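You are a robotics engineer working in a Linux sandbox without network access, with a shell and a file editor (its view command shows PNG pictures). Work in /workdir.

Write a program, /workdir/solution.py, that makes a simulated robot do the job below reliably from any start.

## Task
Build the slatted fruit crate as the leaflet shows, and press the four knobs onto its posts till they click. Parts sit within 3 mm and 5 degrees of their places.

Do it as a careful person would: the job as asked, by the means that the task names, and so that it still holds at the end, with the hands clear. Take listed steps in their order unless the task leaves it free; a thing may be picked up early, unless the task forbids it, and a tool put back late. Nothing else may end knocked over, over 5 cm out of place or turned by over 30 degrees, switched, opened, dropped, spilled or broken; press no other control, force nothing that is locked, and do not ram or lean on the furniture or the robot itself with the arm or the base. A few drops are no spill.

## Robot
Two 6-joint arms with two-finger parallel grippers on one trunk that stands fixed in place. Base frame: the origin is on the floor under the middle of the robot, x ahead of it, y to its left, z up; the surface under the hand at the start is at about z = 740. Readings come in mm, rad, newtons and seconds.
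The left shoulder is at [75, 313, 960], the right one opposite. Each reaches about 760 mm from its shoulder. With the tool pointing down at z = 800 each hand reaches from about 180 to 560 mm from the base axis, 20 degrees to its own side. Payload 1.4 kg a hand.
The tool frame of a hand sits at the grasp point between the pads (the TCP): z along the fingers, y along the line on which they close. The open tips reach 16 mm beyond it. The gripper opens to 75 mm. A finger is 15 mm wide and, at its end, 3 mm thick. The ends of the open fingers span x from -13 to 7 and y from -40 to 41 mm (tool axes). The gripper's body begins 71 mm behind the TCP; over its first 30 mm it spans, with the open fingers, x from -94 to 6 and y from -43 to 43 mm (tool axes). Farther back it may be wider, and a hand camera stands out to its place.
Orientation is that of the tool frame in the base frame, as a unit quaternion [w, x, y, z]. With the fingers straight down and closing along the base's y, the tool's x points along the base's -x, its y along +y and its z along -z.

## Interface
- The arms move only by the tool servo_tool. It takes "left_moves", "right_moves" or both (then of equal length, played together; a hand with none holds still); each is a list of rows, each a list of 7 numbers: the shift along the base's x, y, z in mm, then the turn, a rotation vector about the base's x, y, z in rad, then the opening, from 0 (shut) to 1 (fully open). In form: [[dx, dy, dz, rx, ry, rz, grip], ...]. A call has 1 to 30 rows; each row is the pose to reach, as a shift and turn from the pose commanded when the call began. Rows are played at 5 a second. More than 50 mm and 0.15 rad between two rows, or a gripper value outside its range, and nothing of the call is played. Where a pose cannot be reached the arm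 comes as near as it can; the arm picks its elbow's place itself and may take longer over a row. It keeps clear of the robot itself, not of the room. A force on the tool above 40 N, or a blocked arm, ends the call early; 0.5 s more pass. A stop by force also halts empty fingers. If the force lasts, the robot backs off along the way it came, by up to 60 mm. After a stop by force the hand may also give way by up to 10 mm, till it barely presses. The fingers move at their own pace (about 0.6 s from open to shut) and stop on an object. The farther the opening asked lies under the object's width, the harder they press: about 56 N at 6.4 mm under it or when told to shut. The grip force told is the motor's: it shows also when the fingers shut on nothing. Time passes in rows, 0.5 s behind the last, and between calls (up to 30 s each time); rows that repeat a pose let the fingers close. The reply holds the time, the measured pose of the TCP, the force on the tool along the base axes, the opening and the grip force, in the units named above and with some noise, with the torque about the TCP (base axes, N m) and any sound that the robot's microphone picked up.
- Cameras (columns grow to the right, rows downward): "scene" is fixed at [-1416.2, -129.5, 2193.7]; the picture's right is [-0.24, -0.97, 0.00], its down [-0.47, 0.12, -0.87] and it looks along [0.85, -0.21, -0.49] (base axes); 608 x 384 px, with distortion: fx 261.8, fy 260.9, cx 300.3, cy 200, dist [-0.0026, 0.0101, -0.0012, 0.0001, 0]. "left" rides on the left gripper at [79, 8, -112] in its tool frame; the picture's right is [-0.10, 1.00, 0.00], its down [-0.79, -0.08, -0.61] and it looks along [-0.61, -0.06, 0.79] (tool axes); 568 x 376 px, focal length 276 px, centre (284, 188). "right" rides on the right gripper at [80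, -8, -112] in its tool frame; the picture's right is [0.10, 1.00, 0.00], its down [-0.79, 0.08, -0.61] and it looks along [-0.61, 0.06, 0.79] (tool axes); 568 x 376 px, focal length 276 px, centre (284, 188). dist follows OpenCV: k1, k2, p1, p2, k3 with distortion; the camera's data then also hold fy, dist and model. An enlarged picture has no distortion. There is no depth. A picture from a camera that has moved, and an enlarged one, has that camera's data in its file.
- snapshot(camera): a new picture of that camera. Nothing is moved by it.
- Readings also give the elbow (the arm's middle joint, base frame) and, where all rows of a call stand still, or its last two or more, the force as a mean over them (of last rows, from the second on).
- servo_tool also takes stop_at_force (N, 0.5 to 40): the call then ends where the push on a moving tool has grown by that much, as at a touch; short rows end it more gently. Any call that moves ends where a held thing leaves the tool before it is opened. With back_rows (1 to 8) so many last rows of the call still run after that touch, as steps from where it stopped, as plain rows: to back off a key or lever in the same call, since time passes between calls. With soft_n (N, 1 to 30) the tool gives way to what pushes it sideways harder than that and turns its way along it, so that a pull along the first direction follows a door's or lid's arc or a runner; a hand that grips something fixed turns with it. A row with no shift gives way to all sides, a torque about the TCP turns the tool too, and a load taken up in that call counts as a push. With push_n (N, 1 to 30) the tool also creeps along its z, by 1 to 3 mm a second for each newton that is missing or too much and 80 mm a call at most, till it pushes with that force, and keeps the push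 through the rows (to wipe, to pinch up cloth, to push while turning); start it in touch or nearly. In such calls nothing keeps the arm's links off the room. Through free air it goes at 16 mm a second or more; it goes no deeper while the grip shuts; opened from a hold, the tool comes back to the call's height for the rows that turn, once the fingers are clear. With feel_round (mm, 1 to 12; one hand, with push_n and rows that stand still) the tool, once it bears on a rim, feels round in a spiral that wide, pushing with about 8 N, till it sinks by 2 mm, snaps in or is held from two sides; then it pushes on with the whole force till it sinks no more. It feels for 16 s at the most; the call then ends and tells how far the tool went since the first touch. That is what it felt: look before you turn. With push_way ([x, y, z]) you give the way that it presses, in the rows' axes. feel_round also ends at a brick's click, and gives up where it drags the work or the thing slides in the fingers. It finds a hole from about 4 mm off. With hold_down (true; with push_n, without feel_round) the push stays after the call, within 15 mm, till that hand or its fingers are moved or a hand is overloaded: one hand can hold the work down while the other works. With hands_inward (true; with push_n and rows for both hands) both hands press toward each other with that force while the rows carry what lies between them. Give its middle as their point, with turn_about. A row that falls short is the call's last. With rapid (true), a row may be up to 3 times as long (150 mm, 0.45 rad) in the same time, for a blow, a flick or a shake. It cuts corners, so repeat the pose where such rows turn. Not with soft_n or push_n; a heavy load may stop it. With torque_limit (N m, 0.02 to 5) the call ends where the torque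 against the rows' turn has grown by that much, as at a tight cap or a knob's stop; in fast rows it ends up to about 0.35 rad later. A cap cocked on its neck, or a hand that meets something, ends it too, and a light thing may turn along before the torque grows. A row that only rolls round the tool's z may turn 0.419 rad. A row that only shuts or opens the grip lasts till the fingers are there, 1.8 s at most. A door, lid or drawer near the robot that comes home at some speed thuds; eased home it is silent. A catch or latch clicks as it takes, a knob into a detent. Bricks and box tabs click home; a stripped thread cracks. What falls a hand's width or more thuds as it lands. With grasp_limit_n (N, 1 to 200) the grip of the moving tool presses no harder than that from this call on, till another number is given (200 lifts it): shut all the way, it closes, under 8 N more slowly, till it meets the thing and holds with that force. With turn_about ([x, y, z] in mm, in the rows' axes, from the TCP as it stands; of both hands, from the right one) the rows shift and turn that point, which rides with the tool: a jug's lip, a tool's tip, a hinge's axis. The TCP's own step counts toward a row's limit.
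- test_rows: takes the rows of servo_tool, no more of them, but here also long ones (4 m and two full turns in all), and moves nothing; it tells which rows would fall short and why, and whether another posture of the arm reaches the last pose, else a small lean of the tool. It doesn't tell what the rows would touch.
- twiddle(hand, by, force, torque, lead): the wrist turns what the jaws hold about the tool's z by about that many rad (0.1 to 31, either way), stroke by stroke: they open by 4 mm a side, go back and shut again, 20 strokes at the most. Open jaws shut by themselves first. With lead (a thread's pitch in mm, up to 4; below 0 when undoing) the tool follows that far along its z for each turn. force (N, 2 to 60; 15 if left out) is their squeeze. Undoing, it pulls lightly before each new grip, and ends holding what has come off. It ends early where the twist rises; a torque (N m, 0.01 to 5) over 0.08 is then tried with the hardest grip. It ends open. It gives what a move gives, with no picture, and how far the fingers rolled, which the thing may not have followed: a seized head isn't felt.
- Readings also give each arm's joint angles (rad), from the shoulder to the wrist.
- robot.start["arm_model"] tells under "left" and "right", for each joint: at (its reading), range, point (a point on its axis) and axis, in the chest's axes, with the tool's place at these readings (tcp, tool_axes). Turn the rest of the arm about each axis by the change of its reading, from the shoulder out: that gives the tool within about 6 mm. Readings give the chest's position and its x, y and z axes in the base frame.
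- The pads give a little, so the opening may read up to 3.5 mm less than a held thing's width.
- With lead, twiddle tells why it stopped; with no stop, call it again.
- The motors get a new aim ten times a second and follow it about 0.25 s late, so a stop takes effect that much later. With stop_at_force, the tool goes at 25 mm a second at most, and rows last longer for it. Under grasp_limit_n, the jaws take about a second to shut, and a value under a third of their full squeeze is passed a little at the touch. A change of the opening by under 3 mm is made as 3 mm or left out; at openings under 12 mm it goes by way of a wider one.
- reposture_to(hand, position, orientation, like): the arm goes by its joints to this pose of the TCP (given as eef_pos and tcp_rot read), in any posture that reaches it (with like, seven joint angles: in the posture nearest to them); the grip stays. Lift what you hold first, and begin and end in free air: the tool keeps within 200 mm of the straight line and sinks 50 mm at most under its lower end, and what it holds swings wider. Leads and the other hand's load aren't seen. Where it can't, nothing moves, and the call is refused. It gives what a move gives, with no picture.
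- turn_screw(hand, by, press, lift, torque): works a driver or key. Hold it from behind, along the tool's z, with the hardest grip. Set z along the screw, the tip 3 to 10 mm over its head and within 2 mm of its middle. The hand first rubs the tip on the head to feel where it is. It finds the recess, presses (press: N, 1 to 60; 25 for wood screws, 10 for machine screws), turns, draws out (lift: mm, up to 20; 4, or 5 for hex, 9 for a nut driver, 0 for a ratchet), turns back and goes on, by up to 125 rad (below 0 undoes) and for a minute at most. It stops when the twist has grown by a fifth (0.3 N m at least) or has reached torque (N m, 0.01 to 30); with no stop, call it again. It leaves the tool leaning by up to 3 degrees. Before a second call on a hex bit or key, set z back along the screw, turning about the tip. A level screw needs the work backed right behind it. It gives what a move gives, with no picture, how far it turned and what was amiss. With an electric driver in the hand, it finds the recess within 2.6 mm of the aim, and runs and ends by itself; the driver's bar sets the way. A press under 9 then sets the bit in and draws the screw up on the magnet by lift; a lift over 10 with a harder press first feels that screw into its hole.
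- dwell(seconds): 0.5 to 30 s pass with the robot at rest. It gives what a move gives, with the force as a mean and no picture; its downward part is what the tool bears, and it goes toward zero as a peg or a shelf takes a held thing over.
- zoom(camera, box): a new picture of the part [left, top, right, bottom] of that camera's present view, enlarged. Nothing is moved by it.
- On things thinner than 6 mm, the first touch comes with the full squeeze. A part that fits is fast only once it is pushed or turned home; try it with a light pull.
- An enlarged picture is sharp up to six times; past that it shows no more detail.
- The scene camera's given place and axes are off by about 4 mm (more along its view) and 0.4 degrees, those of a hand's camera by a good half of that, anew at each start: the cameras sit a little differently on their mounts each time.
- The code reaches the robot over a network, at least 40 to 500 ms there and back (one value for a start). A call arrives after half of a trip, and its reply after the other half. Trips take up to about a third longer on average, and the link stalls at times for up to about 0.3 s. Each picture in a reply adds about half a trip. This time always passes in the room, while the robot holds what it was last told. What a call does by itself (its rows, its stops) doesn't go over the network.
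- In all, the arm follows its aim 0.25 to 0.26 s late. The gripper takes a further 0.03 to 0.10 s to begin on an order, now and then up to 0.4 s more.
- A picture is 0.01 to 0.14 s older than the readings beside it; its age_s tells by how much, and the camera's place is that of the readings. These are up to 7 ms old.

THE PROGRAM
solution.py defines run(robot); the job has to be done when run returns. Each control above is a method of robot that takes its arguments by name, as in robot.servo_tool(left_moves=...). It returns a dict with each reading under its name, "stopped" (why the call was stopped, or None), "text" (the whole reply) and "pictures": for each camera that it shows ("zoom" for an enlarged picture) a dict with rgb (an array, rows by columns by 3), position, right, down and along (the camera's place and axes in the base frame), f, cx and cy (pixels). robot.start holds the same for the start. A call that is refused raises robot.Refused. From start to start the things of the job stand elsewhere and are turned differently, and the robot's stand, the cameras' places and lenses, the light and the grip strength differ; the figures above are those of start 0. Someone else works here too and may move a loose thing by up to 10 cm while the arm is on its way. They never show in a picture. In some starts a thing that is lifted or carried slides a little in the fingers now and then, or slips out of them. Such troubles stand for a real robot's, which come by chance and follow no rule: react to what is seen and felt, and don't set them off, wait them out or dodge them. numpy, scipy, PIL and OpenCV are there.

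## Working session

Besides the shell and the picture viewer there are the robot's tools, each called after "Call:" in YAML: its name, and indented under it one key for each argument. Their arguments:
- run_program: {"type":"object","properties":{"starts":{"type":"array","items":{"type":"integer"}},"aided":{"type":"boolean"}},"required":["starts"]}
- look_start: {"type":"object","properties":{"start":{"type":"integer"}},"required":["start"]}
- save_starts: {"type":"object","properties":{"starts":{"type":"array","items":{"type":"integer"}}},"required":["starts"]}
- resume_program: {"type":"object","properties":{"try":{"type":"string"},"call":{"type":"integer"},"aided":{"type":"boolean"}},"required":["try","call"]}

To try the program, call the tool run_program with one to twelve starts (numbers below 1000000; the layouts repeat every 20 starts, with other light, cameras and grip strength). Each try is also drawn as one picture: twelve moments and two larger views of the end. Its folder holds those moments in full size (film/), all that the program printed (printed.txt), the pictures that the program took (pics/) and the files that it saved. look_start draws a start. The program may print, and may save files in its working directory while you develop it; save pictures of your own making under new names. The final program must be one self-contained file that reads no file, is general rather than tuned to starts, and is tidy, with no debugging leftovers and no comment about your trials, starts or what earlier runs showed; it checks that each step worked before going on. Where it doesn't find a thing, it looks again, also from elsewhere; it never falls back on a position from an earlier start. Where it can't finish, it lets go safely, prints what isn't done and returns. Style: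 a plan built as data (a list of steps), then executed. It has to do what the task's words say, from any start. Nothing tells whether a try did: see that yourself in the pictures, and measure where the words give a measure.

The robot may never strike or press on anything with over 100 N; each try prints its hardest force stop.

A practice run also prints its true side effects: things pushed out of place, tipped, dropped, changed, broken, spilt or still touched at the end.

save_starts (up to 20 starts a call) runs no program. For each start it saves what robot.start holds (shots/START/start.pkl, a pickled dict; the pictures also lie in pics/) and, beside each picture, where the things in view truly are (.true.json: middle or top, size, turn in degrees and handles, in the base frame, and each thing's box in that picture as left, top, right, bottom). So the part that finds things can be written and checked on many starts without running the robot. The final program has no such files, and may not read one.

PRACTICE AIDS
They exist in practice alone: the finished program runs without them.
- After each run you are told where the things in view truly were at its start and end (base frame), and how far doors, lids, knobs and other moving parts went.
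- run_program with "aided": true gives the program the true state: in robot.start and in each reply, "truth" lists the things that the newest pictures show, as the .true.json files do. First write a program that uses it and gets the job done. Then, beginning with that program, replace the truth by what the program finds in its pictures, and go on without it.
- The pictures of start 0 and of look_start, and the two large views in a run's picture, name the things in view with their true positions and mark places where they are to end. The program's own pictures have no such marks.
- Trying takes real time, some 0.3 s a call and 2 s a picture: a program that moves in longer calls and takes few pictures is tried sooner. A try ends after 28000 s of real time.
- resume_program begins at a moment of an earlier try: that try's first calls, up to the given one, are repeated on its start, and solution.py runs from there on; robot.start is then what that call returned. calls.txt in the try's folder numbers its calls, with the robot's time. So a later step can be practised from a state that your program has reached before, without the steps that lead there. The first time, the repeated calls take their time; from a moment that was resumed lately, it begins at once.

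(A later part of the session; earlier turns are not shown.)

View /workdir/runs/020_start614/film.png

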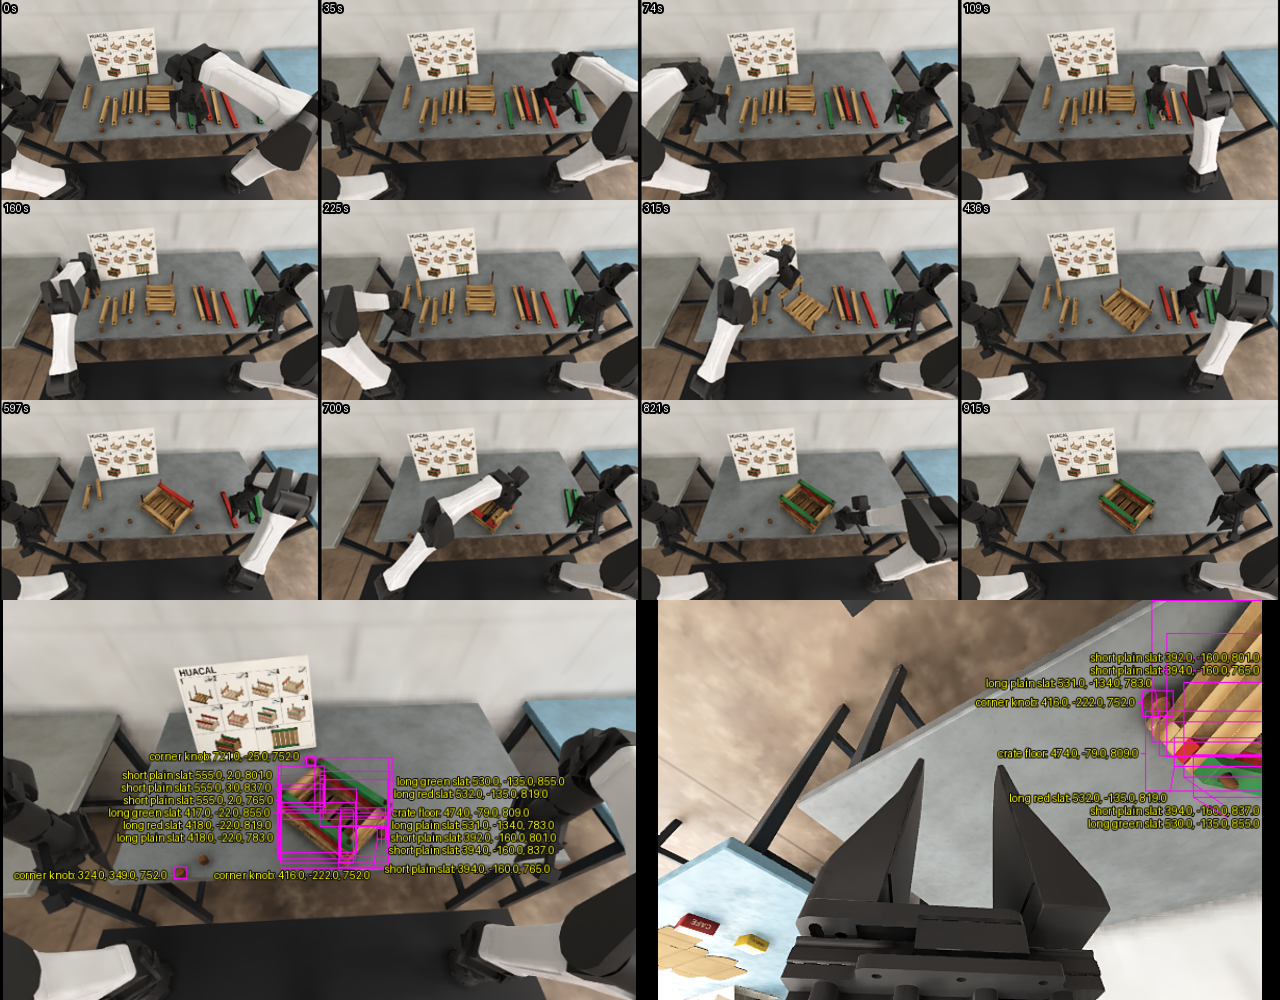

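```bash
cd /workdir && cat src/e_search.py src/f_rig.py
```

```text
# ---------------------------------------------------------------- finding parts and the table

ON_SIDE = frame(rotation=rot((np.pi / 2, 0, 0)))
Probes = namedtuple("Probes", "weight inside outside")


def upright_pairs(places, low, high):
    return np.array([[(x, y, low), (x, y, high)] for x, y, *_ in places]).reshape(-1, 2, 3)


def slat_probes(length, width, height):
    """Groups of point pairs on a level slat: both of an inside pair show it, and one of an outside pair does not."""
    half, sides, low, high = length / 2, np.array([-1, 1]), -height / 2, height / 2
    groups = [Probes(2, upright_pairs(grid(np.linspace(12 - half, half - 12, 12), sides * (width / 2 - 3.5)),
                                      low + 3, high),
                     upright_pairs(grid(np.linspace(12 - half, half - 12, 8), sides * (width / 2 + 4.5)), low, high))]
    return groups + [Probes(0.7, upright_pairs(grid([end * (half - 4)], sides * 5), low + 3, high),
                            upright_pairs(grid([end * (half + 5)], sides * 5), low, high)) for end in sides]


def knob_probes(on_side):
    half = KNOB_HEIGHT / 2
    inside, low, high, outside = (7, -4, 4, 20) if on_side else (8, 3 - half, half - 2, 16.5)
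    return [Probes(1, upright_pairs(circle(0, 0, 0, inside, 8), low, high),
                   upright_pairs(circle(0, 0, 0, outside, 12), -half, half))]


def crate_probes(stack_top):
    floor = np.vstack([grid([-75, -25, 25, 75], np.linspace(-85, 85, 5)), grid([-124, 124], [-POST_Y, POST_Y])])
    around = np.vstack([grid(np.linspace(-120, 120, 7), [-99, 99]), grid([-137, 137], np.linspace(-80, 80, 5))])
    notches = grid([-104, 104], [-45, 0, 45]) if stack_top <= RUNNER_HEIGHT + 6 else []
    posts = np.vstack([upright_pairs(POSTS, z, z + 10) for z in (45, 70, 95, 120)])
    return [Probes(2, upright_pairs(floor, 15, 20), upright_pairs(around, 0, stack_top)),
            Probes(1, posts, upright_pairs(notches, 0, 21))]


class KnobPatch:
    """The patch of a picture around a knob, which tells whether it stands, lies on its side or is upside down."""

    SIZE, SLACK, SPACING = 34, 5, 1.1

    def __init__(self, world, arm, picture, knob, pose):
        camera, self.centre, self.solid = arm.camera(), pose[:3, 3], knob.solids[0]
        self.eye, sight = camera[:3, 3], unit((pose - camera)[:3, 3])
        across = unit(np.cross(sight, camera[:3, 1]))
        size = self.SIZE + 2 * self.SLACK
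        steps = (np.arange(size) - (size - 1) / 2) * self.SPACING
        points = (pose[:3, 3] + grid(steps, steps) @ [across, np.cross(sight, across)]).reshape(size, size, 3)
        self.rays = unit(points[self.SLACK:-self.SLACK, self.SLACK:-self.SLACK] - self.eye).reshape(-1, 3)
        pixels = picture.project(apply(inv(camera), points))
        hidden = world.blind(arm, picture)[0] | world.explained(camera, picture, set(world.parts) - {knob})
        self.valid = (lookup(np.float32(hidden), pixels) < 0.1) & picture.contains(pixels, 1)
        red, blue, self.light = cv2.split(lookup(picture.shades, pixels))
        wood = np.clip(3 * (red - blue) / max(0.5, np.median((red - blue)[14:-14, 14:-14])) - 1.2, 0, 1)
        self.wood = cv2.morphologyEx(wood, cv2.MORPH_CLOSE, np.ones((11, 11)))
        self.detail = np.clip(self.light - self.blurred(self.light, self.wood * self.valid, 2.0), -0.2, 0.2)

    @staticmethod
    def blurred(image, mask, width):
        sums, counts = (cv2.GaussianBlur(np.float32(values), (0, 0), width) for values in (image * mask, mask))
        return sums / (counts + 1e-4)

    def sums(self, image, template):
        """The sum of an image under a template, for each way of laying the template on the patch."""
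        return cv2.matchTemplate(np.float32(image * self.valid), np.float32(template), cv2.TM_CCORR)

    def match(self, pose):
        """How well outline, hole and creases fit the knob in this pose, and how many samples its outline misses."""
        eye, rays, shape = apply(inv(pose), self.eye), self.rays @ pose[:3, :3], (self.SIZE, self.SIZE)
        distance, face = self.solid.hit(eye, rays)
        normals, shown = self.solid.normals[face].reshape(*shape, 3), np.isfinite(distance).reshape(shape)
        radius = norm(eye[:2] + rays[:, :2] * np.minimum(distance, 1e4)[:, None]).reshape(shape)
        bottom = shown & (normals[..., 2] < -0.9)
        hole, ring = bottom & (radius < POST_RADIUS + 0.3), bottom & (np.abs(radius - 8.5) < 2)
        areas = np.array([self.sums(1, mask) for mask in (hole, ring)])
        in_hole, on_ring = [self.sums(self.light, mask) for mask in (hole, ring)] / np.maximum(areas, 1)
        score = self.sums(2 * self.wood - 1, shown) + 2 * areas.min(0) * np.clip(6 * (on_ring - in_hole) - 1, -1, 1)
        lit, inner = self.blurred(normals @ pose[2, :3], shown & ~hole, 0.6), cv2.erode(np.uint8(shown & ~hole), None)
        creases = inner * (lit - self.blurred(lit, inner, 2.0))
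        score += 80 * self.sums(self.detail, creases) - 12 * self.sums(1, creases ** 2)
        around = cv2.dilate(np.uint8(shown), None, iterations=4) & ~shown
        return score.max(), (self.sums(1 - self.wood, shown) + self.sums(self.wood, around)).flat[score.argmax()]

    def odds(self):
        """How well each of the STANCES fits; None if the patch does not show a whole knob."""
        if self.valid[10:-10, 10:-10].mean() < 0.8:
            return None
        scores, missed = np.array([self.match(frame(self.centre) @ stance) for stance in STANCES]).T
        self.missed = missed[scores.argmax()]  # DEV
        return scores if missed[scores.argmax()] < 140 else None


class Finder:
    """Looks for a part in those areas of a picture that the model does not explain."""

    def __init__(self, world, arm, picture, part):
        self.world, self.arm, self.picture, self.camera, self.part = world, arm, picture, arm.camera(), part
        self.was_lost = part.last_pose is not None
        self.random, self.glimpses = np.random.default_rng(0), []
        visible = ~world.blind(arm, picture)[0]
        visible[[0, -1]] = visible[:, [0, -1]] = False
        known = world.explained(self.camera, picture)
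        free = np.where(known, 0.75, (1 - picture.maps.max(0)) * (picture.shades[..., 2] < 0.45))
        colour = picture.maps.max(0) if part.kind == "crate" else picture.maps[part.colour]
        self.ground = np.zeros(Table.SHAPE, np.float32)
        if self.was_lost and part.kind != "crate":
            self.ground = self.relief()
            alike = [p for p in world.parts if max(p.colour, BROWN) == max(part.colour, BROWN)]
            known &= world.explained(self.camera, picture, alike) | (cv2.dilate(colour, np.ones((11, 11))) < 0.6)
        self.inside = np.where(visible & ~known, colour, np.nan)
        self.outside = np.where(visible, free, np.nan)
        self.light = np.where(visible & ~known, picture.shades[..., 2], np.nan)

    def relief(self):
        """A map of the known parts' heights, on which a fallen part may have come to rest."""
        world, ground = self.world, np.zeros(Table.SHAPE, np.float32)
        tops = [(RUNNER_HEIGHT + 6 if p.kind == "crate" else world.pose(p)[2, 3] + p.size[2] / 2 - TABLE_Z, p)
                for p in world.parts if p.parent not in world.arms]
        for top, part in sorted(tops, key=lambda pair: pair[0]):
            Table.paint(ground, [outline(part, world.pose(part), -2)], top)
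        return ground

    def settled(self, places, size):
        """The poses in which a part of this size rests at these places (x, y, yaw)."""
        level = flat(*places[:, :2].T, TABLE_Z, places[:, 2])
        if not self.ground.any():
            return raised(level, size[2] / 2 * (self.part.kind != "crate"))
        arms = np.linspace(0.01, 0.5, 12) * (size[0] - size[1] + 1)
        pairs, rows, pitch = grid(arms, arms), np.arange(len(places)), np.zeros(len(places))
        for _ in range(2):
            reach = np.cos(pitch)[:, None, None] * arms[:, None] * level[:, None, :3, 0]
            back, front = (self.ground[Table.cells(level[:, None, :3, 3] + way * reach)] for way in (-1, 1))
            back, front = np.repeat(back, 12, axis=1), np.tile(front, 12)
            middle = (back * pairs[:, 1] + front * pairs[:, 0]) / pairs.sum(1)
            best = middle.argmax(1)
            pitch = np.arcsin(np.clip((front - back)[rows, best] / pairs[best].sum(1), -0.8, 0.8)) * (size[0] > size[1])
        level[:, 2, 3] += middle[rows, best] + size[2] / 2 / np.cos(pitch)
        return level @ ON_SIDE @ flat(0, 0, 0, pitch) @ inv(ON_SIDE)

    def sample(self, image, poses, points):
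        pixels = self.picture.project(apply(inv(self.camera) @ poses, points.reshape(-1, 3)))
        pixels = np.clip(pixels, 0, self.picture.size - 1).astype(int)
        return image[pixels[..., 1], pixels[..., 0]].reshape(len(poses), *points.shape[:-1])

    def rate(self, poses, groups):
        """Per pose and group of probes: how well those in view agree, and which share of them is in view."""
        agreement, in_view = [], []
        for group in groups:
            for values in (self.sample(self.inside, poses, group.inside).min(2),
                           self.sample(self.outside, poses, group.outside).max(2)):
                seen = np.isfinite(values)
                agreement.append(np.where(seen, values, 0).sum(1) / np.maximum(seen.sum(1), 1))
                in_view.append(seen.sum(1) / max(seen.shape[1], 1))
        return np.array(agreement).T, np.array(in_view).T

    def holes_show(self, poses):
        """How clearly a slat's upper face shows its holes (0 to 1); nan where they are out of view."""
        holes = self.part.holes + (0, 0, SLAT_HEIGHT / 2)
        beside = holes - np.sign(self.part.holes) * 16
        return np.clip((self.sample(self.light, poses, beside) - self.sample(self.light, poses, holes)) / 0.3, 0, 1)

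    def seeds(self):
        """Places (x, y) over the table that the unexplained pixels of the part's colour may show."""
        rays = self.picture.rays(np.argwhere(self.inside > 0.6)[:, ::-1] + 0.5) @ self.camera[:3, :3].T
        rays = rays[rays[:, 2] < -0.3]
        heights = TABLE_Z + 12 + self.ground.max() * np.maximum(0, self.random.uniform(-2, 1, (len(rays), 1)))
        seeds = (self.camera[:3, 3] + rays * (heights - self.camera[2, 3]) / rays[:, 2:])[:, :2]
        return seeds[(seeds[:, 0] < 820) & (np.abs(seeds[:, 1]) < 850)]

    def find(self, on_side=False):
        """Poses at which the picture shows such a part, the best first."""
        part, seeds = self.part, self.seeds()
        if len(seeds) < 25:
            return []
        size = part.size[[0, 2, 1]] if on_side else part.size
        if part.kind == "crate":
            tops = [p.pose[2, 3] + p.size[2] / 2 for p in self.world.stock if p.parent is part and p.kind != "knob"]
            groups = crate_probes(max(tops + [RUNNER_HEIGHT + 6]))
        else:
            groups = knob_probes(on_side) if part.kind == "knob" else slat_probes(*size)
        weights = np.repeat([group.weight for group in groups], 2)

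        def score(places):
            poses = self.settled(places, size)
            agreement, in_view = self.rate(poses, groups)
            total = ((agreement - 0.5) * in_view) @ weights
            if part.kind in SLAT_LENGTH and not on_side:
                total += 0.4 * np.nansum(self.holes_show(poses) - 0.5, axis=1)
            return total

        seeds = np.unique(seeds // 3, axis=0) * 3 + 1.5
        count = min(6000, 10 * len(seeds))
        places = np.c_[seeds[self.random.integers(len(seeds), size=count)], self.random.uniform(0, np.pi, count)]
        places = self.jittered(places, (0.22 * size[0], 0.15 * size[1], 0))
        places = places[np.argsort(-score(places))[:150]]
        for scale in np.geomspace(1, 0.12, 12):
            trials = self.jittered(np.repeat(places, 8, axis=0), scale * np.array([size[0] / 9, 7, 0.12]))
            trials[::8] = places
            places = trials[8 * np.arange(len(places)) + score(trials).reshape(-1, 8).argmax(1)]
        places = places[np.argsort(-score(places))]
        if self.was_lost:
            places[:, 2] = yaw_of(part.last_pose) + wrap(places[:, 2] - yaw_of(part.last_pose), np.pi)

        poses, found = self.settled(places, size), []
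        for pose in poses[self.convincing(poses, groups, on_side)]:
            if all((np.abs(apply(inv(other), pose[:3, 3])[:2]) > 0.8 * size[:2]).any() for other in found):
                found.append(pose)
        if self.was_lost and part.kind == "knob":
            return list(self.with_stances(found))
        return [pose @ ON_SIDE if on_side else pose for pose in found]

    def with_stances(self, poses):
        """Those of the poses that show a knob, turned the way it seems to stand or lie."""
        for pose in poses:
            odds = KnobPatch(self.world, self.arm, self.picture, self.part, pose).odds()
            if odds is not None:
                upright = odds[0] > odds.max() - 10
                yield flat(*pose[:3, 3], yaw_of(self.part.last_pose)) if upright else frame(pose[:3, 3]) @ STANCES[odds.argmax()]

    def convincing(self, poses, groups, on_side):
        """For each pose, whether enough of the part is in view to be sure of it. Other slats are noted as glimpses."""
        part = self.part
        agreement, in_view = self.rate(poses, groups)
        likely = ((agreement > 0.7) | (in_view < 0.3)).all(1) & (agreement[:, 0] > 0.8) & (in_view[:, 0] > 0.3)
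        on_others = poses[:, 2, 3] > TABLE_Z + 13
        sure = likely & (in_view[:, :2].min(1) > (0.8 if part.kind == "knob" else np.where(on_others, 0.35, 0.5)))
        if part.kind in SLAT_LENGTH:
            rivals = any(p.pose is None and p.colour == part.colour and p.kind != part.kind for p in self.world.stock)
            ends, holes = (in_view[:, 2:].reshape(-1, 2, 2) > 0.3).all(2).sum(1), self.holes_show(poses)
            sure &= np.minimum(ends, np.isfinite(holes).sum(1)) > rivals
            sure &= (agreement[:, :2] > (0.9, 0.8)).all(1) | (self.was_lost and not rivals)
            sure &= ~(holes > 0.5).any(1) if on_side else ~(holes < 0.5).any(1)
            self.glimpses += list(poses[likely, :3, 3][::-1])
        return sure

    def jittered(self, places, spread):
        """Places (x, y, yaw) moved at random along, across and about themselves."""
        along, across, turn = (self.random.normal(size=places.shape) * spread).T
        cos, sin = np.cos(places[:, 2]), np.sin(places[:, 2])
        return places + np.c_[along * cos - across * sin, along * sin + across * cos, turn]


def outline(part, pose, margin=0.0):
    x, y = part.size[:2] / 2 + margin
    return apply(flat(*pose[:3, 3], yaw_of(pose)), rectangle(-x, x, -y, y, 0))


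class Table:
    """A map of the table top, made from pictures with their cameras' poses and blind areas."""

    CELL, CORNER, SHAPE = 4.0, np.array([80.0, -900.0]), (200, 450)

    def __init__(self, world, views):
        places = (grid(*map(np.arange, self.SHAPE)) + 0.5) * self.CELL + self.CORNER
< truncated lines 257-262 >
....astype(int).T[::-1])
            shown = picture.contains(pixels) & (at[:, 2] > 50) & ~(blind | world.explained(camera, picture))[index]
            shade = cv2.blur(picture.shades, (3, 3))[index]
            grey = (norm(shade[:, :2]) < 0.13) & (shade[:, 2] > -0.85) & (shade[:, 2] < 0.4)
            votes += shown * (2 * grey - 1) / norm(at) ** 4
        top = (votes > 0).reshape(self.SHAPE).astype(np.uint8)
        self.paint(top, [outline(part, world.pose(part), 8) for part in world.on(None)], 1)
        top = cv2.morphologyEx(top, cv2.MORPH_CLOSE, np.ones((7, 7)))
        rows, columns = self.cells(np.array([world.pose(part)[:3, 3] for part in world.parts]))
        along = self.extent(top[:, columns.min():columns.max() + 1].mean(1), rows)
        across = self.extent(top[along.start:rows.max() + 1].mean(0), columns)
        self.top = np.zeros_like(top)
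        self.top[along, across] = cv2.morphologyEx(top, cv2.MORPH_OPEN, np.ones((7, 7)))[along, across]

    @staticmethod
    def extent(profile, inside):
        """The stretch around the given cells over which most of the ground is table."""
        edges = np.r_[-1, np.flatnonzero(profile < 0.45), len(profile)]
        return slice(edges[edges < inside.min()].max() + 1, edges[edges > inside.max()].min())

    @classmethod
    def cells(cls, points):
        index = np.clip((points[..., :2] - cls.CORNER) / cls.CELL, 0, np.array(cls.SHAPE) - 1).astype(int)
        return index[..., 0], index[..., 1]

    @classmethod
    def paint(cls, image, outlines, value):
        for corners in outlines:
            cells = ((corners[:, :2] - cls.CORNER) / cls.CELL - 0.5)[:, ::-1]
            cv2.fillConvexPoly(image, (cells * 16).astype(np.int32), value, shift=4)

    def room(self, points, taken=()):
        """The points' distances from the table's edge and from the outlines that are taken."""
        free = self.top.copy()
        self.paint(free, taken, 0)
        free[[0, -1]] = free[:, [0, -1]] = 0
        return (cv2.distanceTransform(free, cv2.DIST_L2, 5) * self.CELL - self.CELL / 2)[self.cells(points)]


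# ---------------------------------------------------------------- moving and looking

FULL_OPENING = 75.0


class Failure(Exception):
    """A step did not work."""


class Slip(Failure):
    """The load has left the fingers."""


class Rig:
    """The robot and its model of the table. All poses are true ones, not readings."""

    def __init__(self, robot, stock):
        self.robot = robot
        self.arms = [Arm(hand, robot.start) for hand in HANDS]
        self.world = World(self.arms, stock)
        self.out = set(self.arms)  # the arms that are not parked
        self.support, self.clicked, self.glimpses = {}, False, []

    def servo(self, arm, steps):
        """Plays rows of shifts and turns, takes in the readings and notices a load that has left the fingers."""
        rows = [[*map(float, step), arm.grip] for step in steps]
        try:
            reply = self.robot.servo_tool(**{arm.hand + "_moves": rows})
        except self.robot.Refused as refusal:
            raise Failure(f"a move was refused ({refusal})") from refusal
        before = arm.angles
        for each in self.arms:
            each.read(reply)
        self.world.arm_moved(arm, arm.angles - before)
        self.clicked |= any(sound in reply["text"] for sound in ("snap", "click"))
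        if reply["stopped"] or "heard" in reply["text"]: note("stopped:", reply["stopped"], [l for l in reply["text"].splitlines() if "heard" in l])  # DEV
        for each in self.arms:
            if each.load and each.opening < 12:
                part, each.load = each.load, None
                self.world.forget(part)
                note("lost at", part.last_pose[:3, 3].round(0), level=0)  # DEV
                raise Slip(f"the {part} slipped out of the fingers")
        return reply

    def follow(self, arm, poses):
        """Takes the tool through poses, one row each."""
        readings = [arm.read_pose] + [arm.as_read(pose) for pose in poses]
        for first in range(0, len(poses), 24):
            steps = [difference(pose, readings[first]) for pose in readings[first + 1:first + 25]]
            reply = self.servo(arm, steps)
            if reply["stopped"]:
                break
        return reply

    def straight(self, arm, goal, step):
        return self.follow(arm, line(arm.tool(), goal, step))

    def set_opening(self, arm, opening):
        arm.grip = opening / FULL_OPENING
        return self.servo(arm, np.zeros((3, 6)))

    @staticmethod
    def swing(arm, start, goal):
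        """Poses from start to goal along which the joints turn evenly."""
        first, last = arm.solve(start)[0], arm.solve(goal)[0]
        for count in itertools.count(1):
            poses = [start] + [arm.chain(first + (last - first) * k / count)[0] for k in range(1, count)] + [goal]
            steps = np.array([difference(b, a) for a, b in zip(poses, poses[1:])])
            if norm(steps[:, :3]).max() < 35 and norm(steps[:, 3:]).max() < 0.12:
                return poses[1:]

    @staticmethod
    def drawn_in(arm, pose, height, radius):
        """A reachable pose like this one, at least so high and at most so far from the shoulder."""
        outward = (pose[:3, 3] - arm.shoulder) * (1, 1, 0)
        least = max(0, norm(outward) - radius)
        backs = np.r_[np.arange(least, least + 250, 10), np.arange(least, least - 150, -10)]
        poses = flat(*(-backs[:, None] * unit(outward)).T[:2], max(0, height - pose[2, 3]), 0) @ pose
        return poses[np.minimum(arm.solve(poses)[1], REACH_MARGIN).argmax()]

    def travel(self, arm, goal):
        """Goes to goal by the lowest way that keeps clear of everything, with the other arm parked."""
        for other in self.out - {arm}:
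            self.park(other)
        self.out.add(arm)
        self.route(arm, goal)

    def park(self, arm):
        self.route(arm, frame((230, arm.side * 400, 980), tool_down(arm.side * 0.6, 0.1)))
        self.out.discard(arm)

    @staticmethod
    def upward(arm, pose, height):
        """Poses straight up from pose, as near to that height as the arm reaches."""
        way = line(pose, raised(pose, max(0, height - pose[2, 3])), 14)
        return way[:1] + list(itertools.takewhile(lambda step: arm.solve(step)[1] > 0.03, way[1:]))

    @staticmethod
    def way_out(arm, pose, clearances):
        """Poses that work their way up from a tight place, righting the tool as they go."""
        way = [pose]
        while len(way) < 2 or (len(way) < 30 and way[-1][2, 3] < 935):
            righting = 0.07 * unit(np.cross(UP, way[-1][:3, 2]))
            trials = np.array([displaced(way[-1], np.r_[step, k * righting])
                               for step in grid(*[(-8, 0, 8)] * 3) for k in (0, 1)])
            merit = np.minimum(clearances(trials), 20) + 200 * np.minimum(arm.solve(trials)[1], REACH_MARGIN)
            way.append(trials[np.argmax(merit + 0.3 * trials[:, 2, 3] - 20 * trials[:, 2, 2])])
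        return way[1:]

    def routes(self, arm, start, goal, clearances):
        """Ways from start to goal, each a list of legs, the quickest first."""
        if separation(goal, start) < 150 or not arm.load:
            yield [self.swing(arm, start, goal)]
        for steep, height, radius in itertools.product((False, True), (820, 870, 935, 970), (420, 330, 520)):
            out, back = (self.upward(arm, pose, height) if steep else [] for pose in (start, goal))
            yield self.across(arm, [start, *out], [goal, *back], height, radius)
        out, back = ([pose] + self.way_out(arm, pose, clearances) for pose in (start, goal))
        for height, radius in itertools.product((935, 970), (520, 420)):
            yield self.across(arm, out, back, height, radius)

    def across(self, arm, out, back, height, radius):
        """The legs that lead along one way, over at that height, and backward along another way."""
        up, over = (self.drawn_in(arm, way[-1], height, radius) for way in (out, back))
        return [out[1:] + line(out[-1], up, 25), self.swing(arm, up, over), line(over, back[-1], 25) + back[-2::-1]]

    def route(self, arm, goal):
        """Takes the first way that is no tighter than its ends, or else the widest."""
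        def clearances(tools):
            opening, load = max(arm.opening, round(arm.grip * FULL_OPENING)), arm.load and (arm.load, arm.load.pose)
            return np.minimum(self.world.clearances(tools, opening, load), arm.body_gap(np.array(tools)) + 20)

        start, widest, way = arm.tool(), -np.inf, None
        needed = min(20.0, clearances([start, goal]).min()) - 1.5
        for legs in self.routes(arm, start, goal, clearances):
            poses = [start] + sum(legs, [])
            width = clearances([pose for a, b in zip(poses, poses[1:]) for pose in line(a, b, 14, 0.07)]).min()
            if width > widest:
                widest, way = width, legs
            if width >= needed:
                break
        if widest < min(needed, 5.0):
            note("route", start[:3, 3], goal[:3, 3], clearances([start, goal]), widest, level=0)  # DEV
            raise Failure("there is no free way for the arm")
        for leg in way:
            start = arm.tool()
            if len(leg) > 1 or leg is way[-1] or separation(leg[0], start) > 5:
                if self.follow(arm, leg)["stopped"]:
                    raise Failure("the arm was stopped on its way")
                if separation(leg[-1], arm.tool(), 100) > 14: note("short of the goal", difference(leg[-1], arm.tool()))  # DEV
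                if separation(leg[-1], arm.tool(), 100) > 40:
                    self.follow(arm, self.swing(arm, arm.tool(), start))
                    raise Failure("the arm could not follow its way")

    def snapshot(self, arm):
        picture = Picture(self.robot.snapshot(camera=arm.hand)["pictures"][arm.hand])
        arm.read_pose = picture.read_pose @ inv(arm.mount)
        return picture

    def look(self, arm):
        """Brings the model up to date with a new picture: parts that are gone are forgotten, missing ones sought."""
        world, picture = self.world, self.snapshot(arm)
        if arm.load:
            world.loosen(arm.load, in_hand(1.0, 0.015))
        before = world.save()
        camera = arm.camera()  # DEV
        support = world.fit(arm, picture)
        if self.amiss(support):
            note("amiss", {p: np.round(support[p], 2) for p in self.amiss(support)})  # DEV
            world.restore(before)
            world.arm_moved(arm, np.ones(6))
            for part in self.amiss(support):
                world.loosen(part, {None: resting(6.0, 0.04), arm: in_hand(12.0, 0.2)}.get(part.parent, perched(part)))
            support = self.fit_or_forget(arm, picture)
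        support.update(self.seek(arm, picture))
        self.check_knobs(arm, picture)
        self.support = support
        note("look", arm.hand[0], difference(arm.camera(), camera)[:3].round(1), " ".join("%s%.0f" % (p.kind[0], 100 * s.share) for p, s in support.items() if s.length > 60), level=2)  # DEV
        return picture

    @staticmethod
    def amiss(support):
        """The loose parts that the picture does not show where they should be; the crate counts with all it holds."""
        result = []
        for part in (p for p in support if p.seat is None):
            whole = [support[p] for p in support if p is part or (p.parent is part and p.seat)]
            found, missed = sum(s.length * s.share for s in whole), sum(s.length * (1 - s.share) for s in whole)
            if missed > max(found, min(part.size[0], 130)):
                result.append(part)
        return result

    def fit_or_forget(self, arm, picture, new=()):
        before = self.world.save()
        support = self.world.fit(arm, picture)
        gone = [p for p in self.amiss(support) if p.parent not in self.arms]
        gone += [p for p in new if p not in gone
                 and support.get(p, UNSEEN).share < (0.75 if p.kind == "knob" and p.last_pose is None else 0.6)]
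        if gone:
            note("gone", {p: np.round(support.get(p, 0), 2) for p in gone})  # DEV
            self.world.restore(before)
            for part in gone:
                self.world.forget(part)
            support = self.world.fit(arm, picture)
        return support

    def check_knobs(self, arm, picture):
        """Weighs how the knobs stand or lie which this picture shows from nearby and at a slant."""
        for knob in (part for part in self.world.on(None) if part.kind == "knob"):
            sight = (knob.pose - arm.camera())[:3, 3]
            pixel = picture.project(sight @ arm.camera()[:3, :3])
            if norm(sight) < CLOSE_RANGE and 0.5 < -unit(sight)[2] < 0.95 and picture.contains(pixel, 20):
                odds = KnobPatch(self.world, arm, picture, knob, knob.pose).odds()
                if odds is not None:
                    knob.odds = np.maximum(knob.odds + odds - (knob.odds + odds).max(), -CERTAIN)
                    note("odds", knob.pose[:3, 3].round(0), knob.pose[:3, 2].round(1), round(odds[~unlike_stances(knob.pose)].max() - odds[unlike_stances(knob.pose)].max()), level=2)  # DEV
                    if unlike_stances(knob.pose)[knob.odds.argmax()]:
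                        pose = frame(knob.pose[:3, 3]) @ STANCES[knob.odds.argmax()]
                        note("stance", pose[:3, 3].round(0), knob.pose[:3, 2].round(2), "->", pose[:3, 2].round(2))  # DEV
                        self.world.put_as_seen(knob, pose, arm, lying(knob, pose, 2.0))

    def seek(self, arm, picture):
        """Adds the missing parts that the picture shows."""
        world, support = self.world, {}
        for _, alike in itertools.groupby(world.stock, key=repr):
            missing = sorted((part for part in alike if part.pose is None), key=lambda part: part.last_pose is None)
            if not missing:
                continue
            finder = Finder(world, arm, picture, missing[0])
            poses = finder.find()
            if not poses and finder.was_lost and missing[0].kind != "crate":
                poses = finder.find(on_side=True)
            self.glimpses += finder.glimpses
            hints = {part: part.last_pose for part in missing[:len(poses)]}
            for part, pose in zip(hints, poses):
                world.put_as_seen(part, pose, arm, lying(part, pose, 4.0))
                if part.kind == "knob" and finder.was_lost:
                    part.odds = -20.0 * unlike_stances(pose)
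                note("found", part, pose[:3, 3].round(0), np.degrees(yaw_of(pose)).round(0), pose[:3, 2].round(2) if pose[2, 2] < 0.99 else "", level=2)  # DEV
            if poses:
                support = self.fit_or_forget(arm, picture, list(hints))
            for part, hint in hints.items():
                part.last_pose = hint
        return support
```

```bash
cd /workdir && cat src/g_planner.py; cat dev/fitshow.py
```

```text
# ---------------------------------------------------------------- choosing grasps and places

WORK_OPENING, PUSH_OPENING = 38, 6
STEEPEST_LEAN, LOW_TILTS = 0.9, (-0.6, 0.75)  # how far the tool can lean and tilt just above the table
SAFE_TIP = 0.6  # a knob that is let go of within this angle of upright comes to stand
PLAN_MARGIN = REACH_MARGIN + 0.04
Seat = namedtuple("Seat", "name kind colour pose")
Hold = namedtuple("Hold", "cost pose taking")
Grasp = namedtuple("Grasp", "arm part pose hold")


def lowest(solids, pose):
    return min(apply(pose, solid.corners)[:, 2].min() for solid in solids)


def hold_at(along, underside, tilt, lean=0.0, cost=0.0):
    """The tool's pose on a part, with the pads about `along` from its middle and the tips just above its underside.

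    To reach farther the tool may lean sideways while taking the part, which then rolls into line with the pads.
    """
    pose = frame((along, 0, 0), tool_down(0, tilt))
    pose = taking = raised(pose, underside + 3.5 - lowest(gripper_solids(WORK_OPENING), pose))
    if lean:
        taking = frame(rotation=rot((lean, 0, 0))) @ pose
        taking = raised(taking, underside + 1 - lowest(gripper_solids(WORK_OPENING), taking))
    return Hold(cost + 0.8 * tilt ** 2 + 4 * abs(lean), pose, taking)


def slat_holds(kind, choices):
    near_hole = HOLE_INSET - SLAT_LENGTH[kind] / 2
    return [hold_at(near_hole + gap, -SLAT_HEIGHT / 2, *angles,
                    cost=abs(gap - 45) / 400 + 0.5 * (not 0 < gap < -2 * near_hole)) for gap, *angles in choices]


def round_holds(underside, tilts=(0, 0.15, 0.3, 0.45, 0.6)):
    return [hold_at(np.cos(tilt) - 7 * np.sin(tilt), underside, tilt) for tilt in tilts]


# Holds that keep the near hole in view and let the gripper pass between the posts, and holds for mere carrying.
FITTING_HOLDS = {kind: slat_holds(kind, [(42, 0), (45, 0.15), (50, 0.3), (60, 0.45), (30, 0.1), (56, 0.15), (68, 0.6)])
                 for kind in SLAT_LENGTH}
FITTING_HOLDS["knob"] = round_holds(-KNOB_HEIGHT / 2)
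CARRYING_HOLDS = {kind: slat_holds(kind, grid(np.linspace(-5, length - 25, 14), np.arange(-0.4, 0.9, 0.2),
                                              [0, -0.18, 0.18, -0.36, 0.36]))
                  for kind, length in SLAT_LENGTH.items()}
CARRYING_HOLDS["knob"] = round_holds(-KNOB_HEIGHT / 2, np.arange(-0.45, 0.9, 0.1))
SIDE_HOLDS = {kind: [Hold(hold.cost, *[inv(ON_SIDE) @ hold.pose] * 2)
                     for hold in CARRYING_HOLDS[kind] if hold.taking is hold.pose] for kind in SLAT_LENGTH}


def tipping(hold_pose):
    """The turn of a held part away from level that it takes to keep the gripper off the table."""
    x, y, z = hold_pose[:3, 2]
    if abs(y) > abs(x):
        lean = np.arctan2(y, -z)
        return frame(rotation=rot((np.clip(lean, -STEEPEST_LEAN, STEEPEST_LEAN) - lean, 0, 0)))
    tilt = np.arctan2(x, -z)
    return pitched(tilt - np.clip(tilt, *LOW_TILTS))


def righting_holds():
    """Holds on a tumbled knob; the best are those from which the wrist can turn it farthest toward upright."""
    poses = [pitched(pitch) @ hold.pose for pitch in (np.pi / 2, -np.pi / 2, np.pi)
             for hold in round_holds(-KNOB_RADIUS, np.linspace(*LOW_TILTS, 10))]
    return [Hold(norm(rotvec(tipping(pose))), pose, pose) for pose in poses]


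SIDE_HOLDS["knob"] = righting_holds()


def on_side(poses):
    return np.any(poses[..., 2, 1] > 0.7)


def lies_flat(part):
    return part.pose[2, 2] > 0.995 and part.pose[2, 3] < TABLE_Z + part.size[2] / 2 + 4


def width_held(part, hold_pose):
    return round(part.size[np.abs(hold_pose[:3, 1]).argmax()])


def release_pose(part, hold_pose):
    """How a part is let go of on its spot: as it will lie or, if it has to be, tipped so that it falls flat."""
    pose, fingers = tipping(hold_pose), gripper_solids(width_held(part, hold_pose) + 12)
    return raised(pose, -part.size[2] / 2 - min(lowest(part.solids, pose), lowest(fingers, pose @ hold_pose)))


def is_tipped(hold_pose):
    return tipping(hold_pose)[2, 2] < 0.995


def pushing_pose(part, heading, tilt):
    """The tool's pose just behind a part's end, in a level frame on the table beneath the part's middle."""
    fingers, pose = gripper_solids(PUSH_OPENING), frame(rotation=tool_down(heading, tilt))
    pose = raised(pose, 4 - lowest(fingers, pose))
    points = apply(pose, np.vstack([solid.points for solid in fingers]))
    return frame((-part.size[0] / 2 - 8 - points[points[:, 2] < KNOB_HEIGHT, 0].max(), 0, 0)) @ pose


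def alike_poses(arm, kind, poses, count=9):
    """The same placings turned so that they look no different: end for end, or, for a knob, toward the arm."""
    if kind != "knob" or np.any(np.abs(poses[..., 2, 2]) < 0.5):
        return np.array([poses, poses @ np.diag([-1, 1, -1, 1] if on_side(poses) else [-1, -1, 1, 1])])
    x, y, _ = np.moveaxis(poses[..., :3, 3] - arm.shoulder, -1, 0)
    outward, way_up = np.arctan2(y, x) - heading_of(poses), np.sign(poses[..., 2, 2])
    turns = 0.4 * np.array([0, 1, -1, 2, -2, 3, -3, 4, -4])[:count]
    return np.array([poses @ flat(0, 0, 0, way_up * (outward + turn)) for turn in turns])


def margin_over(arm, tools, heights):
    return np.min([arm.solve(raised(tools, height))[1] for height in heights], axis=0)


def entry_height(seat):
    """How far above its seat a part's underside is level with the posts' tips."""
    return POST_TOP - seat.pose[2, 3] + (KNOB_HEIGHT if seat.kind == "knob" else SLAT_HEIGHT) / 2


def fits(part, seat):
    return (part.kind, part.colour) == (seat.kind, seat.colour)


def spine(part):
    return grid(np.linspace(-1, 1, 9) * (part.size[0] - part.size[1]) / 2, [0], [0])


def elbow_room(part):
    """How far from the crate a part's middle line must lie for the gripper to pass the walls built by its turn."""
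    return 34 if part.colour == WOOD else 52


class Planner:
    """Decides which arm takes which part and how, and where parts and crate are to go."""

    def __init__(self, world, table):
        self.world, self.table, self.arms = world, table, world.arms
        self.crate = world.stock[0]
        self.failed = []  # arms and tool poses at which a grasp has not worked

    def loose(self, seat=None):
        """The parts on the table, or those of them that fit a seat."""
        return [p for p in self.world.on(None) if p is not self.crate and (seat is None or fits(p, seat))]

    def has_failed(self, arm, tool):
        misses = [difference(tool, pose) for other, pose in self.failed if other is arm]
        return any(norm(miss[:3]) < 20 and norm(miss[3:]) < 0.2 for miss in misses)

    def is_clear(self, tool, opening=WORK_OPENING, ignore=(), planned=()):
        """Whether the open gripper can come straight down to this pose."""
        stages = [[raised(tool, height) for height in heights] for heights in ((0,), (10, 20, 35, 55, 80, 105, 130))]
        return all(self.world.clearances(way, opening, None, ignore, planned).min() > 2.5 for way in stages)

    @staticmethod
    def reachable_grasps(part, pose, arm, holds, margin=REACH_MARGIN):
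        poses = alike_poses(arm, part.kind, pose)
        margins = margin_over(arm, poses[:, None] @ np.array([hold.taking for hold in holds]), (0, 35))
        costs = 0.01 * np.arange(len(poses))[:, None] + [hold.cost for hold in holds]
        costs += np.maximum(0, 0.2 - margins) + 40 * np.maximum(0, REACH_MARGIN - margins)
        return [(costs[i, k], Grasp(arm, part, poses[i], holds[k])) for i, k in np.argwhere(margins > margin)]

    def clear_grasps(self, options, ignore=(), planned=()):
        for _, grasp in sorted(options, key=lambda option: option[0]):
            tool, opening = grasp.pose @ grasp.hold.taking, width_held(grasp.part, grasp.hold.pose) + 14
            if not self.has_failed(grasp.arm, tool) and self.is_clear(tool, opening, ignore, planned):
                yield grasp

    def carrying_options(self, part, pose=None):
        pose = self.world.pose(part) if pose is None else pose
        holds = (SIDE_HOLDS if pose[2, 2] < 0.5 else CARRYING_HOLDS)[part.kind]
        options = [option for arm in self.arms for option in self.reachable_grasps(part, pose, arm, holds, 0.04)]
        return sorted(options, key=lambda option: option[0])

    def fitting_options(self, part, pose, uses):
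        if pose[2, 2] < 0.9:
            return []
        return [option for arm, hold in uses for option in self.reachable_grasps(part, pose, arm, [hold])]

    def can_take(self, arm, part):
        return bool(self.reachable_grasps(part, part.pose, arm, FITTING_HOLDS[part.kind]))

    def way_in(self, arm, seat, hold_pose, crate_pose=None, margin=REACH_MARGIN):
        """The seat, turned so that the arm can bring a part down onto it with this hold, or None."""
        crate_pose = self.crate.pose if crate_pose is None else crate_pose
        poses = alike_poses(arm, seat.kind, crate_pose @ seat.pose)
        margins = margin_over(arm, poses @ hold_pose, (0, entry_height(seat) + 12))
        best = np.argmax(np.minimum(margins, 0.2) - 0.001 * np.arange(len(poses)))
        return inv(crate_pose) @ poses[best] if margins[best] > margin else None

    def all_uses(self, thing):
        return list(itertools.product(self.arms, FITTING_HOLDS[thing.kind]))

    def uses(self, seat, crate_pose=None):
        """The arms and holds that can fill a seat."""
        return [(arm, hold) for arm, hold in self.all_uses(seat) if self.way_in(arm, seat, hold.pose, crate_pose) is not None]

    def fitting_grasp(self, seat):
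        """The best grasp that takes a loose part straight to its seat, or None. Parts near the crate go first."""
        options, uses = [], self.uses(seat)
        for part in self.loose(seat):
            extra = norm(part.pose[:3, 3] - self.crate.pose[:3, 3]) / 1000
            extra += 0.3 * all(self.can_take(arm, part) for arm in self.arms) * (len({arm for arm, _ in uses}) > 1)
            options += [(cost + extra, grasp) for cost, grasp in self.fitting_options(part, part.pose, uses)]
        return next(self.clear_grasps(options), None)

    def spots(self, part, uses, zone=()):
        """Free poses on the table for a part, and how hard it is to take it from each for one of the uses."""
        turns = [0] if part.kind == "knob" else np.arange(12) * np.pi / 12
        x, y, yaw = grid(np.arange(200, 680, 10), np.arange(-760, 760, 10), turns).T
        poses = flat(x, y, TABLE_Z + part.size[2] / 2, yaw)
        taken = [outline(p, p.pose, 19) for p in self.loose() if p is not part] + list(zone)
        crate_pose = self.crate.last_pose if self.crate.pose is None else self.crate.pose
        taken.append(outline(self.crate, crate_pose, 12 if len(zone) else elbow_room(part) - 8))
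        room = self.table.room(apply(poses, spine(part)), taken).min(1)
        poses, room = poses[room > 14], room[room > 14]
        effort = np.full(len(poses), np.inf)
        for arm, hold in uses:
            margins = margin_over(arm, alike_poses(arm, part.kind, poses, 1) @ hold.pose, (0, 35)).max(0)
            effort = np.minimum(effort, np.where(margins > PLAN_MARGIN, hold.cost, np.inf))
        from_edge = self.table.room(apply(poses, spine(part))).min(1)
        return poses, effort + (np.maximum(0, 30 - room) + np.maximum(0, 60 - from_edge)) / 60

    def next_options(self, part, spot, hold_pose, uses):
        """The grasps that get on with a part set down from this hold: for one of the uses, or to stand a knob up."""
        tip = rotvec(tipping(hold_pose))[1]
        if part.kind != "knob" or abs(tip) < SAFE_TIP:
            return self.fitting_options(part, spot, uses)
        options = self.carrying_options(part, spot @ pitched(np.sign(tip) * np.pi / 2))
        return [option for option in options if option[0] < SAFE_TIP]

    def free_spot(self, arm, part, hold_pose, start, poses, costs, uses, planned=()):
        """The cheapest of the poses where the arm can set the part down and it can be taken again, or None."""
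        turned = alike_poses(arm, part.kind, poses, 9 if is_tipped(hold_pose) else 3)
        opening, release = width_held(part, hold_pose) + 14, release_pose(part, hold_pose) @ hold_pose
        costs = costs + norm(turned[..., :3, 3] - start[:3, 3]) / 600
        costs += np.abs(wrap(yaw_of(turned) - yaw_of(start))) / 6
        costs[margin_over(arm, turned @ release, (0, 35)) < PLAN_MARGIN] = np.inf
        order, tried = np.argsort(costs, axis=None)[:np.isfinite(costs).sum()], []
        for spot in turned.reshape(-1, 4, 4)[order[:3000]]:
            if len(tried) < 40 and all(np.abs(spot - other)[:2] @ (60, 0, 0, 1) @ (1, 1) > 25 for other in tried):
                tried.append(spot)
                if (self.is_clear(raised(spot @ release, 2), opening, [part])
                        and any(self.clear_grasps(self.next_options(part, spot, hold_pose, uses), [part], planned))):
                    return spot
        return None

    def shift(self, part, uses, zone=(), planned=()):
        """A grasp and a spot outside the zone that bring a part to hand for one of the uses, or None."""
        grasps = list(itertools.islice(self.clear_grasps(self.carrying_options(part)), 8))
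        for wanted in [uses] + [self.all_uses(part)] * bool(len(zone)):
            poses, effort = self.spots(part, wanted, zone)
            for grasp in grasps:
                spot = self.free_spot(grasp.arm, part, grasp.hold.pose, grasp.pose, poses, effort, wanted, planned)
                if spot is not None:
                    return grasp, spot
        return None

    def unblocking(self, part):
        """A grasp and a spot that take away a neighbour which keeps the fingers from a part, or None."""
        def gap(other):
            return part.solids[0].clearance(apply(inv(part.pose) @ other.pose, other.cloud)).min()

        near = sorted((p for p in self.loose() if p is not part and gap(p) < 70), key=gap)
        options = self.carrying_options(part)
        if not any(self.clear_grasps(options, near)):
            return None
        for other in [p for p in near if any(self.clear_grasps(options, [p]))] + near:
            zone = [outline(part, part.pose, 70), outline(self.crate, self.crate.pose, elbow_room(other) - 8)]
            if shift := self.shift(other, self.all_uses(other), zone):
                return shift
        return None

    def nudge(self, part):
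        """The arm, part, first tool pose and shift of a push to where the fingers can get at it, or None."""
        others = [outline(p, p.pose) for p in self.world.on(None) if p is not part]
        stands = part.kind == "knob" and abs(part.pose[2, 2]) > 0.5
        lengthwise = heading_of(part.pose) if part.kind == "knob" else yaw_of(part.pose)
        for distance, turn in itertools.product((30, 60, 100), np.arange(0, 2 * np.pi, np.pi / 6 if stands else np.pi)):
            level = flat(*part.pose[:2, 3], TABLE_Z, lengthwise + turn)
            shift = frame(distance * level[:3, 0])
            ahead = apply(level, grid(part.size[0] / 2 + np.arange(0, distance + 1, 5), [0], [0]))
            if self.table.room(ahead, others).min() < 6 or not any(
                    self.clear_grasps(self.carrying_options(part, shift @ part.pose), [part])):
                continue
            for tilt, heading, arm in itertools.product((0.3, 0, 0.55, -0.3), (0, np.pi), self.arms):
                tool = level @ pushing_pose(part, heading, tilt)
                way = np.array([tool] + line(tool, shift @ tool, 20))
                if (margin_over(arm, way, (0, 35)).min() > REACH_MARGIN and not self.has_failed(arm, tool)
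                        and all(self.is_clear(pose, PUSH_OPENING, [part]) for pose in way)):
                    return arm, part, tool, shift
        return None

    # -- the crate's working place

    def building_effort(self, poses, seats, margins):
        """For each pose of the crate, how awkward it is to fill the seats there (inf if some are out of reach)."""
        total, efforts = np.zeros(len(poses)), {}
        for seat in seats:
            if (*seat.pose[:2, 3],) not in efforts:
                entry = poses @ raised(seat.pose, entry_height(seat) + 12)
                efforts[(*seat.pose[:2, 3],)] = np.array([np.min([
                    np.where(arm.solve(alike_poses(arm, seat.kind, entry, 1) @ hold.pose)[1].max(0) > margins,
                             hold.cost, np.inf) for hold in FITTING_HOLDS[seat.kind][:5]], axis=0) for arm in self.arms])
        for _, alike in itertools.groupby(sorted(seats, key=lambda s: s[1:3]), key=lambda s: s[1:3]):
            alike = list(alike)
            effort = np.array([efforts[(*seat.pose[:2, 3],)] for seat in alike])
            total += effort.min(1).sum(0)
            for index, arm in enumerate(self.arms):
                out_of_reach = sum(not self.can_take(arm, part) for part in self.loose(alike[0]))
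                total += 3 * np.maximum(0, np.isinf(effort[:, 1 - index]).sum(0) - len(alike) + out_of_reach)
        return total

    def crate_place(self, seats):
        """Where the crate is to stand, the zone it needs, and the first move that clears its way (or None)."""
        now = np.array([*self.crate.pose[:2, 3], yaw_of(self.crate.pose)])
        places = grid(np.arange(280, 660, 12), np.arange(-320, 321, 20), now[2] + np.radians(np.arange(-90, 91, 10)))
        feet = apply(flat(*places[:, :2].T, TABLE_Z, places[:, 2]), [(x, y, 0) for x, y in POSTS])
        places = np.vstack([now, places[self.table.room(feet).min(1) > 18]])
        moves = np.arange(len(places)) > 0
        costs = self.building_effort(flat(*places[:, :2].T, TABLE_Z, places[:, 2]), seats,
                                     np.where(moves, PLAN_MARGIN, REACH_MARGIN + 0.01))
        costs += 1.2 * moves + norm((places - now) * (1, 1, 120)) / 500
        places, moves, costs = (values[np.isfinite(costs)] for values in (places, moves, costs))
        ways = now + np.linspace(0, 1, 13)[:, None, None] * (places - now)
        ways = flat(ways[..., 0], ways[..., 1], TABLE_Z, ways[..., 2])
        parts, into = self.loose(), np.linalg.inv(ways)
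        in_way = np.zeros((len(parts), len(places)), bool)
        for row, part in zip(in_way, parts):
            local = apply(into, apply(part.pose, spine(part)))[..., :2]
            gaps = norm(np.maximum(np.abs(local) - self.crate.size[:2] / 2, 0)).min(2)
            row[:] = (gaps[-1] < elbow_room(part) - 6 * ~moves) | (moves & (gaps[1:].min(0) < 21))
        for farsighted, index in itertools.product((True, False), np.argsort(costs + in_way.sum(0))[:240:4]):
            way = ways[:, index]
            blockers = [part for part, near in zip(parts, in_way[:, index])
                        if near or (farsighted and self.screened(part, way[-1], seats))]
            shifts = self.clearing(way, blockers, seats)
            if shifts is not None and (not moves[index] or self.drag(way[-1])):
                note("crate place", places[index].round(2), "cost %.2f" % costs[index], blockers)  # DEV
                return way[-1] if moves[index] else None, shifts
        raise Failure("there is no room to work on the crate")

    def walls(self, part, crate_pose, seats, turn=-1, slack=12):
        """The crate's parts as they will stand at that turn for a part like this, set to and fro to be safe."""
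        due = [i for i, seat in enumerate(seats) if fits(part, seat)]
        built = [p.seat for p in self.world.stock if p.seat] + seats[:due[min(turn, len(due) - 1)]]
        pieces = [(self.crate, np.eye(4))] + [(next(p for p in self.world.stock if fits(p, s)), s.pose) for s in built]
        return [(piece, frame((x, 0, 0)) @ crate_pose @ pose) for piece, pose in pieces for x in (-slack, 18 + slack)]

    def screened(self, part, crate_pose, seats):
        """Whether the crate, standing there, will keep the hands from a part when its turn comes."""
        def distance(thing):
            return norm((thing.pose - crate_pose)[:2, 3])

        if distance(part) > 350:
            return False
        turn = sum(distance(other) < distance(part) + 30 for other in self.loose(part))
        easy = self.carrying_options(part)[:20] + self.fitting_options(part, part.pose, self.all_uses(part))
        return not any(self.clear_grasps(easy, self.world.stock, self.walls(part, crate_pose, seats, turn, 6)))

    def clearing(self, way, blockers, seats):
        """The grasps and spots that take the blockers out of the crate's way, or None if there is no room."""
        saved, shifts = self.world.save(), []
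        for part in sorted(blockers, key=lambda p: -p.size[0]):
            zone = [outline(self.crate, pose, 16) for pose in way]
            zone.append(outline(self.crate, way[-1], elbow_room(part) - 6))
            seat = next(s for s in seats if fits(part, s))
            shifts.append(self.shift(part, self.uses(seat, way[-1]), zone, self.walls(part, way[-1], seats)))
            if shifts[-1] is None:
                break
            part.pose = shifts[-1][1]
        self.world.restore(saved)
        return None if None in shifts else shifts

    def drag(self, goal):
        """The arm, its hold on a post and the crate's poses for the longest pull toward goal, or None."""
        way = np.array([self.crate.pose] + line(self.crate.pose, goal, 7, 0.04))
        tops = [p.pose[2, 3] + SLAT_HEIGHT / 2 for p in self.world.on(self.crate) if p.kind != "knob"]
        bare = [post for post in POSTS if not any(
            p.kind == "knob" and norm(p.pose[:2, 3] - post) < 20 for p in self.world.on(self.crate))]
        options = []
        for arm, post, hold in itertools.product(self.arms, bare, round_holds(max(tops + [90]))):
            holds = flat(*post, 0, np.arange(24) * np.pi / 12) @ hold.pose
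            margins = margin_over(arm, way[:, None] @ holds, (0, 60))
            counts = np.cumprod(margins > REACH_MARGIN, axis=0).sum(0)
            options += [(-count + hold.cost - min(0.3, margins[:count, k].min()), arm, holds[k], way[:count])
                        for k, count in enumerate(counts) if count > min(4, len(way) - 1)]
        return next((option[1:] for option in sorted(options, key=lambda option: option[0])
                     if not self.has_failed(option[1], way[0] @ option[2]) and self.is_clear(way[0] @ option[2])), None)
"""usage: fitshow.py RUN:call ... ; the fit (without forgetting) drawn on the pictures"""
exec(open('/workdir/dev/lib.py').read()); exec(open('/workdir/dev/note.py').read()); import os
def one(a):
    d,i=a.split(':'); i=int(i); W,arm,pic,rgb=state(d,i); W.trace=None; sup=W.fit(arm,pic); print(a,fmt(sup))
    im=draw_trace(rgb,W.trace,float(os.environ.get('S',1.25))); cv2.putText(im,a[-7:],(5,25),0,0.8,(255,255,255),2); return im
from multiprocessing import Pool
ims=Pool(2).map(one,sys.argv[1:],1)
tile(ims,'/workdir/dev/t.png',2 if len(ims)<7 else 3)
```

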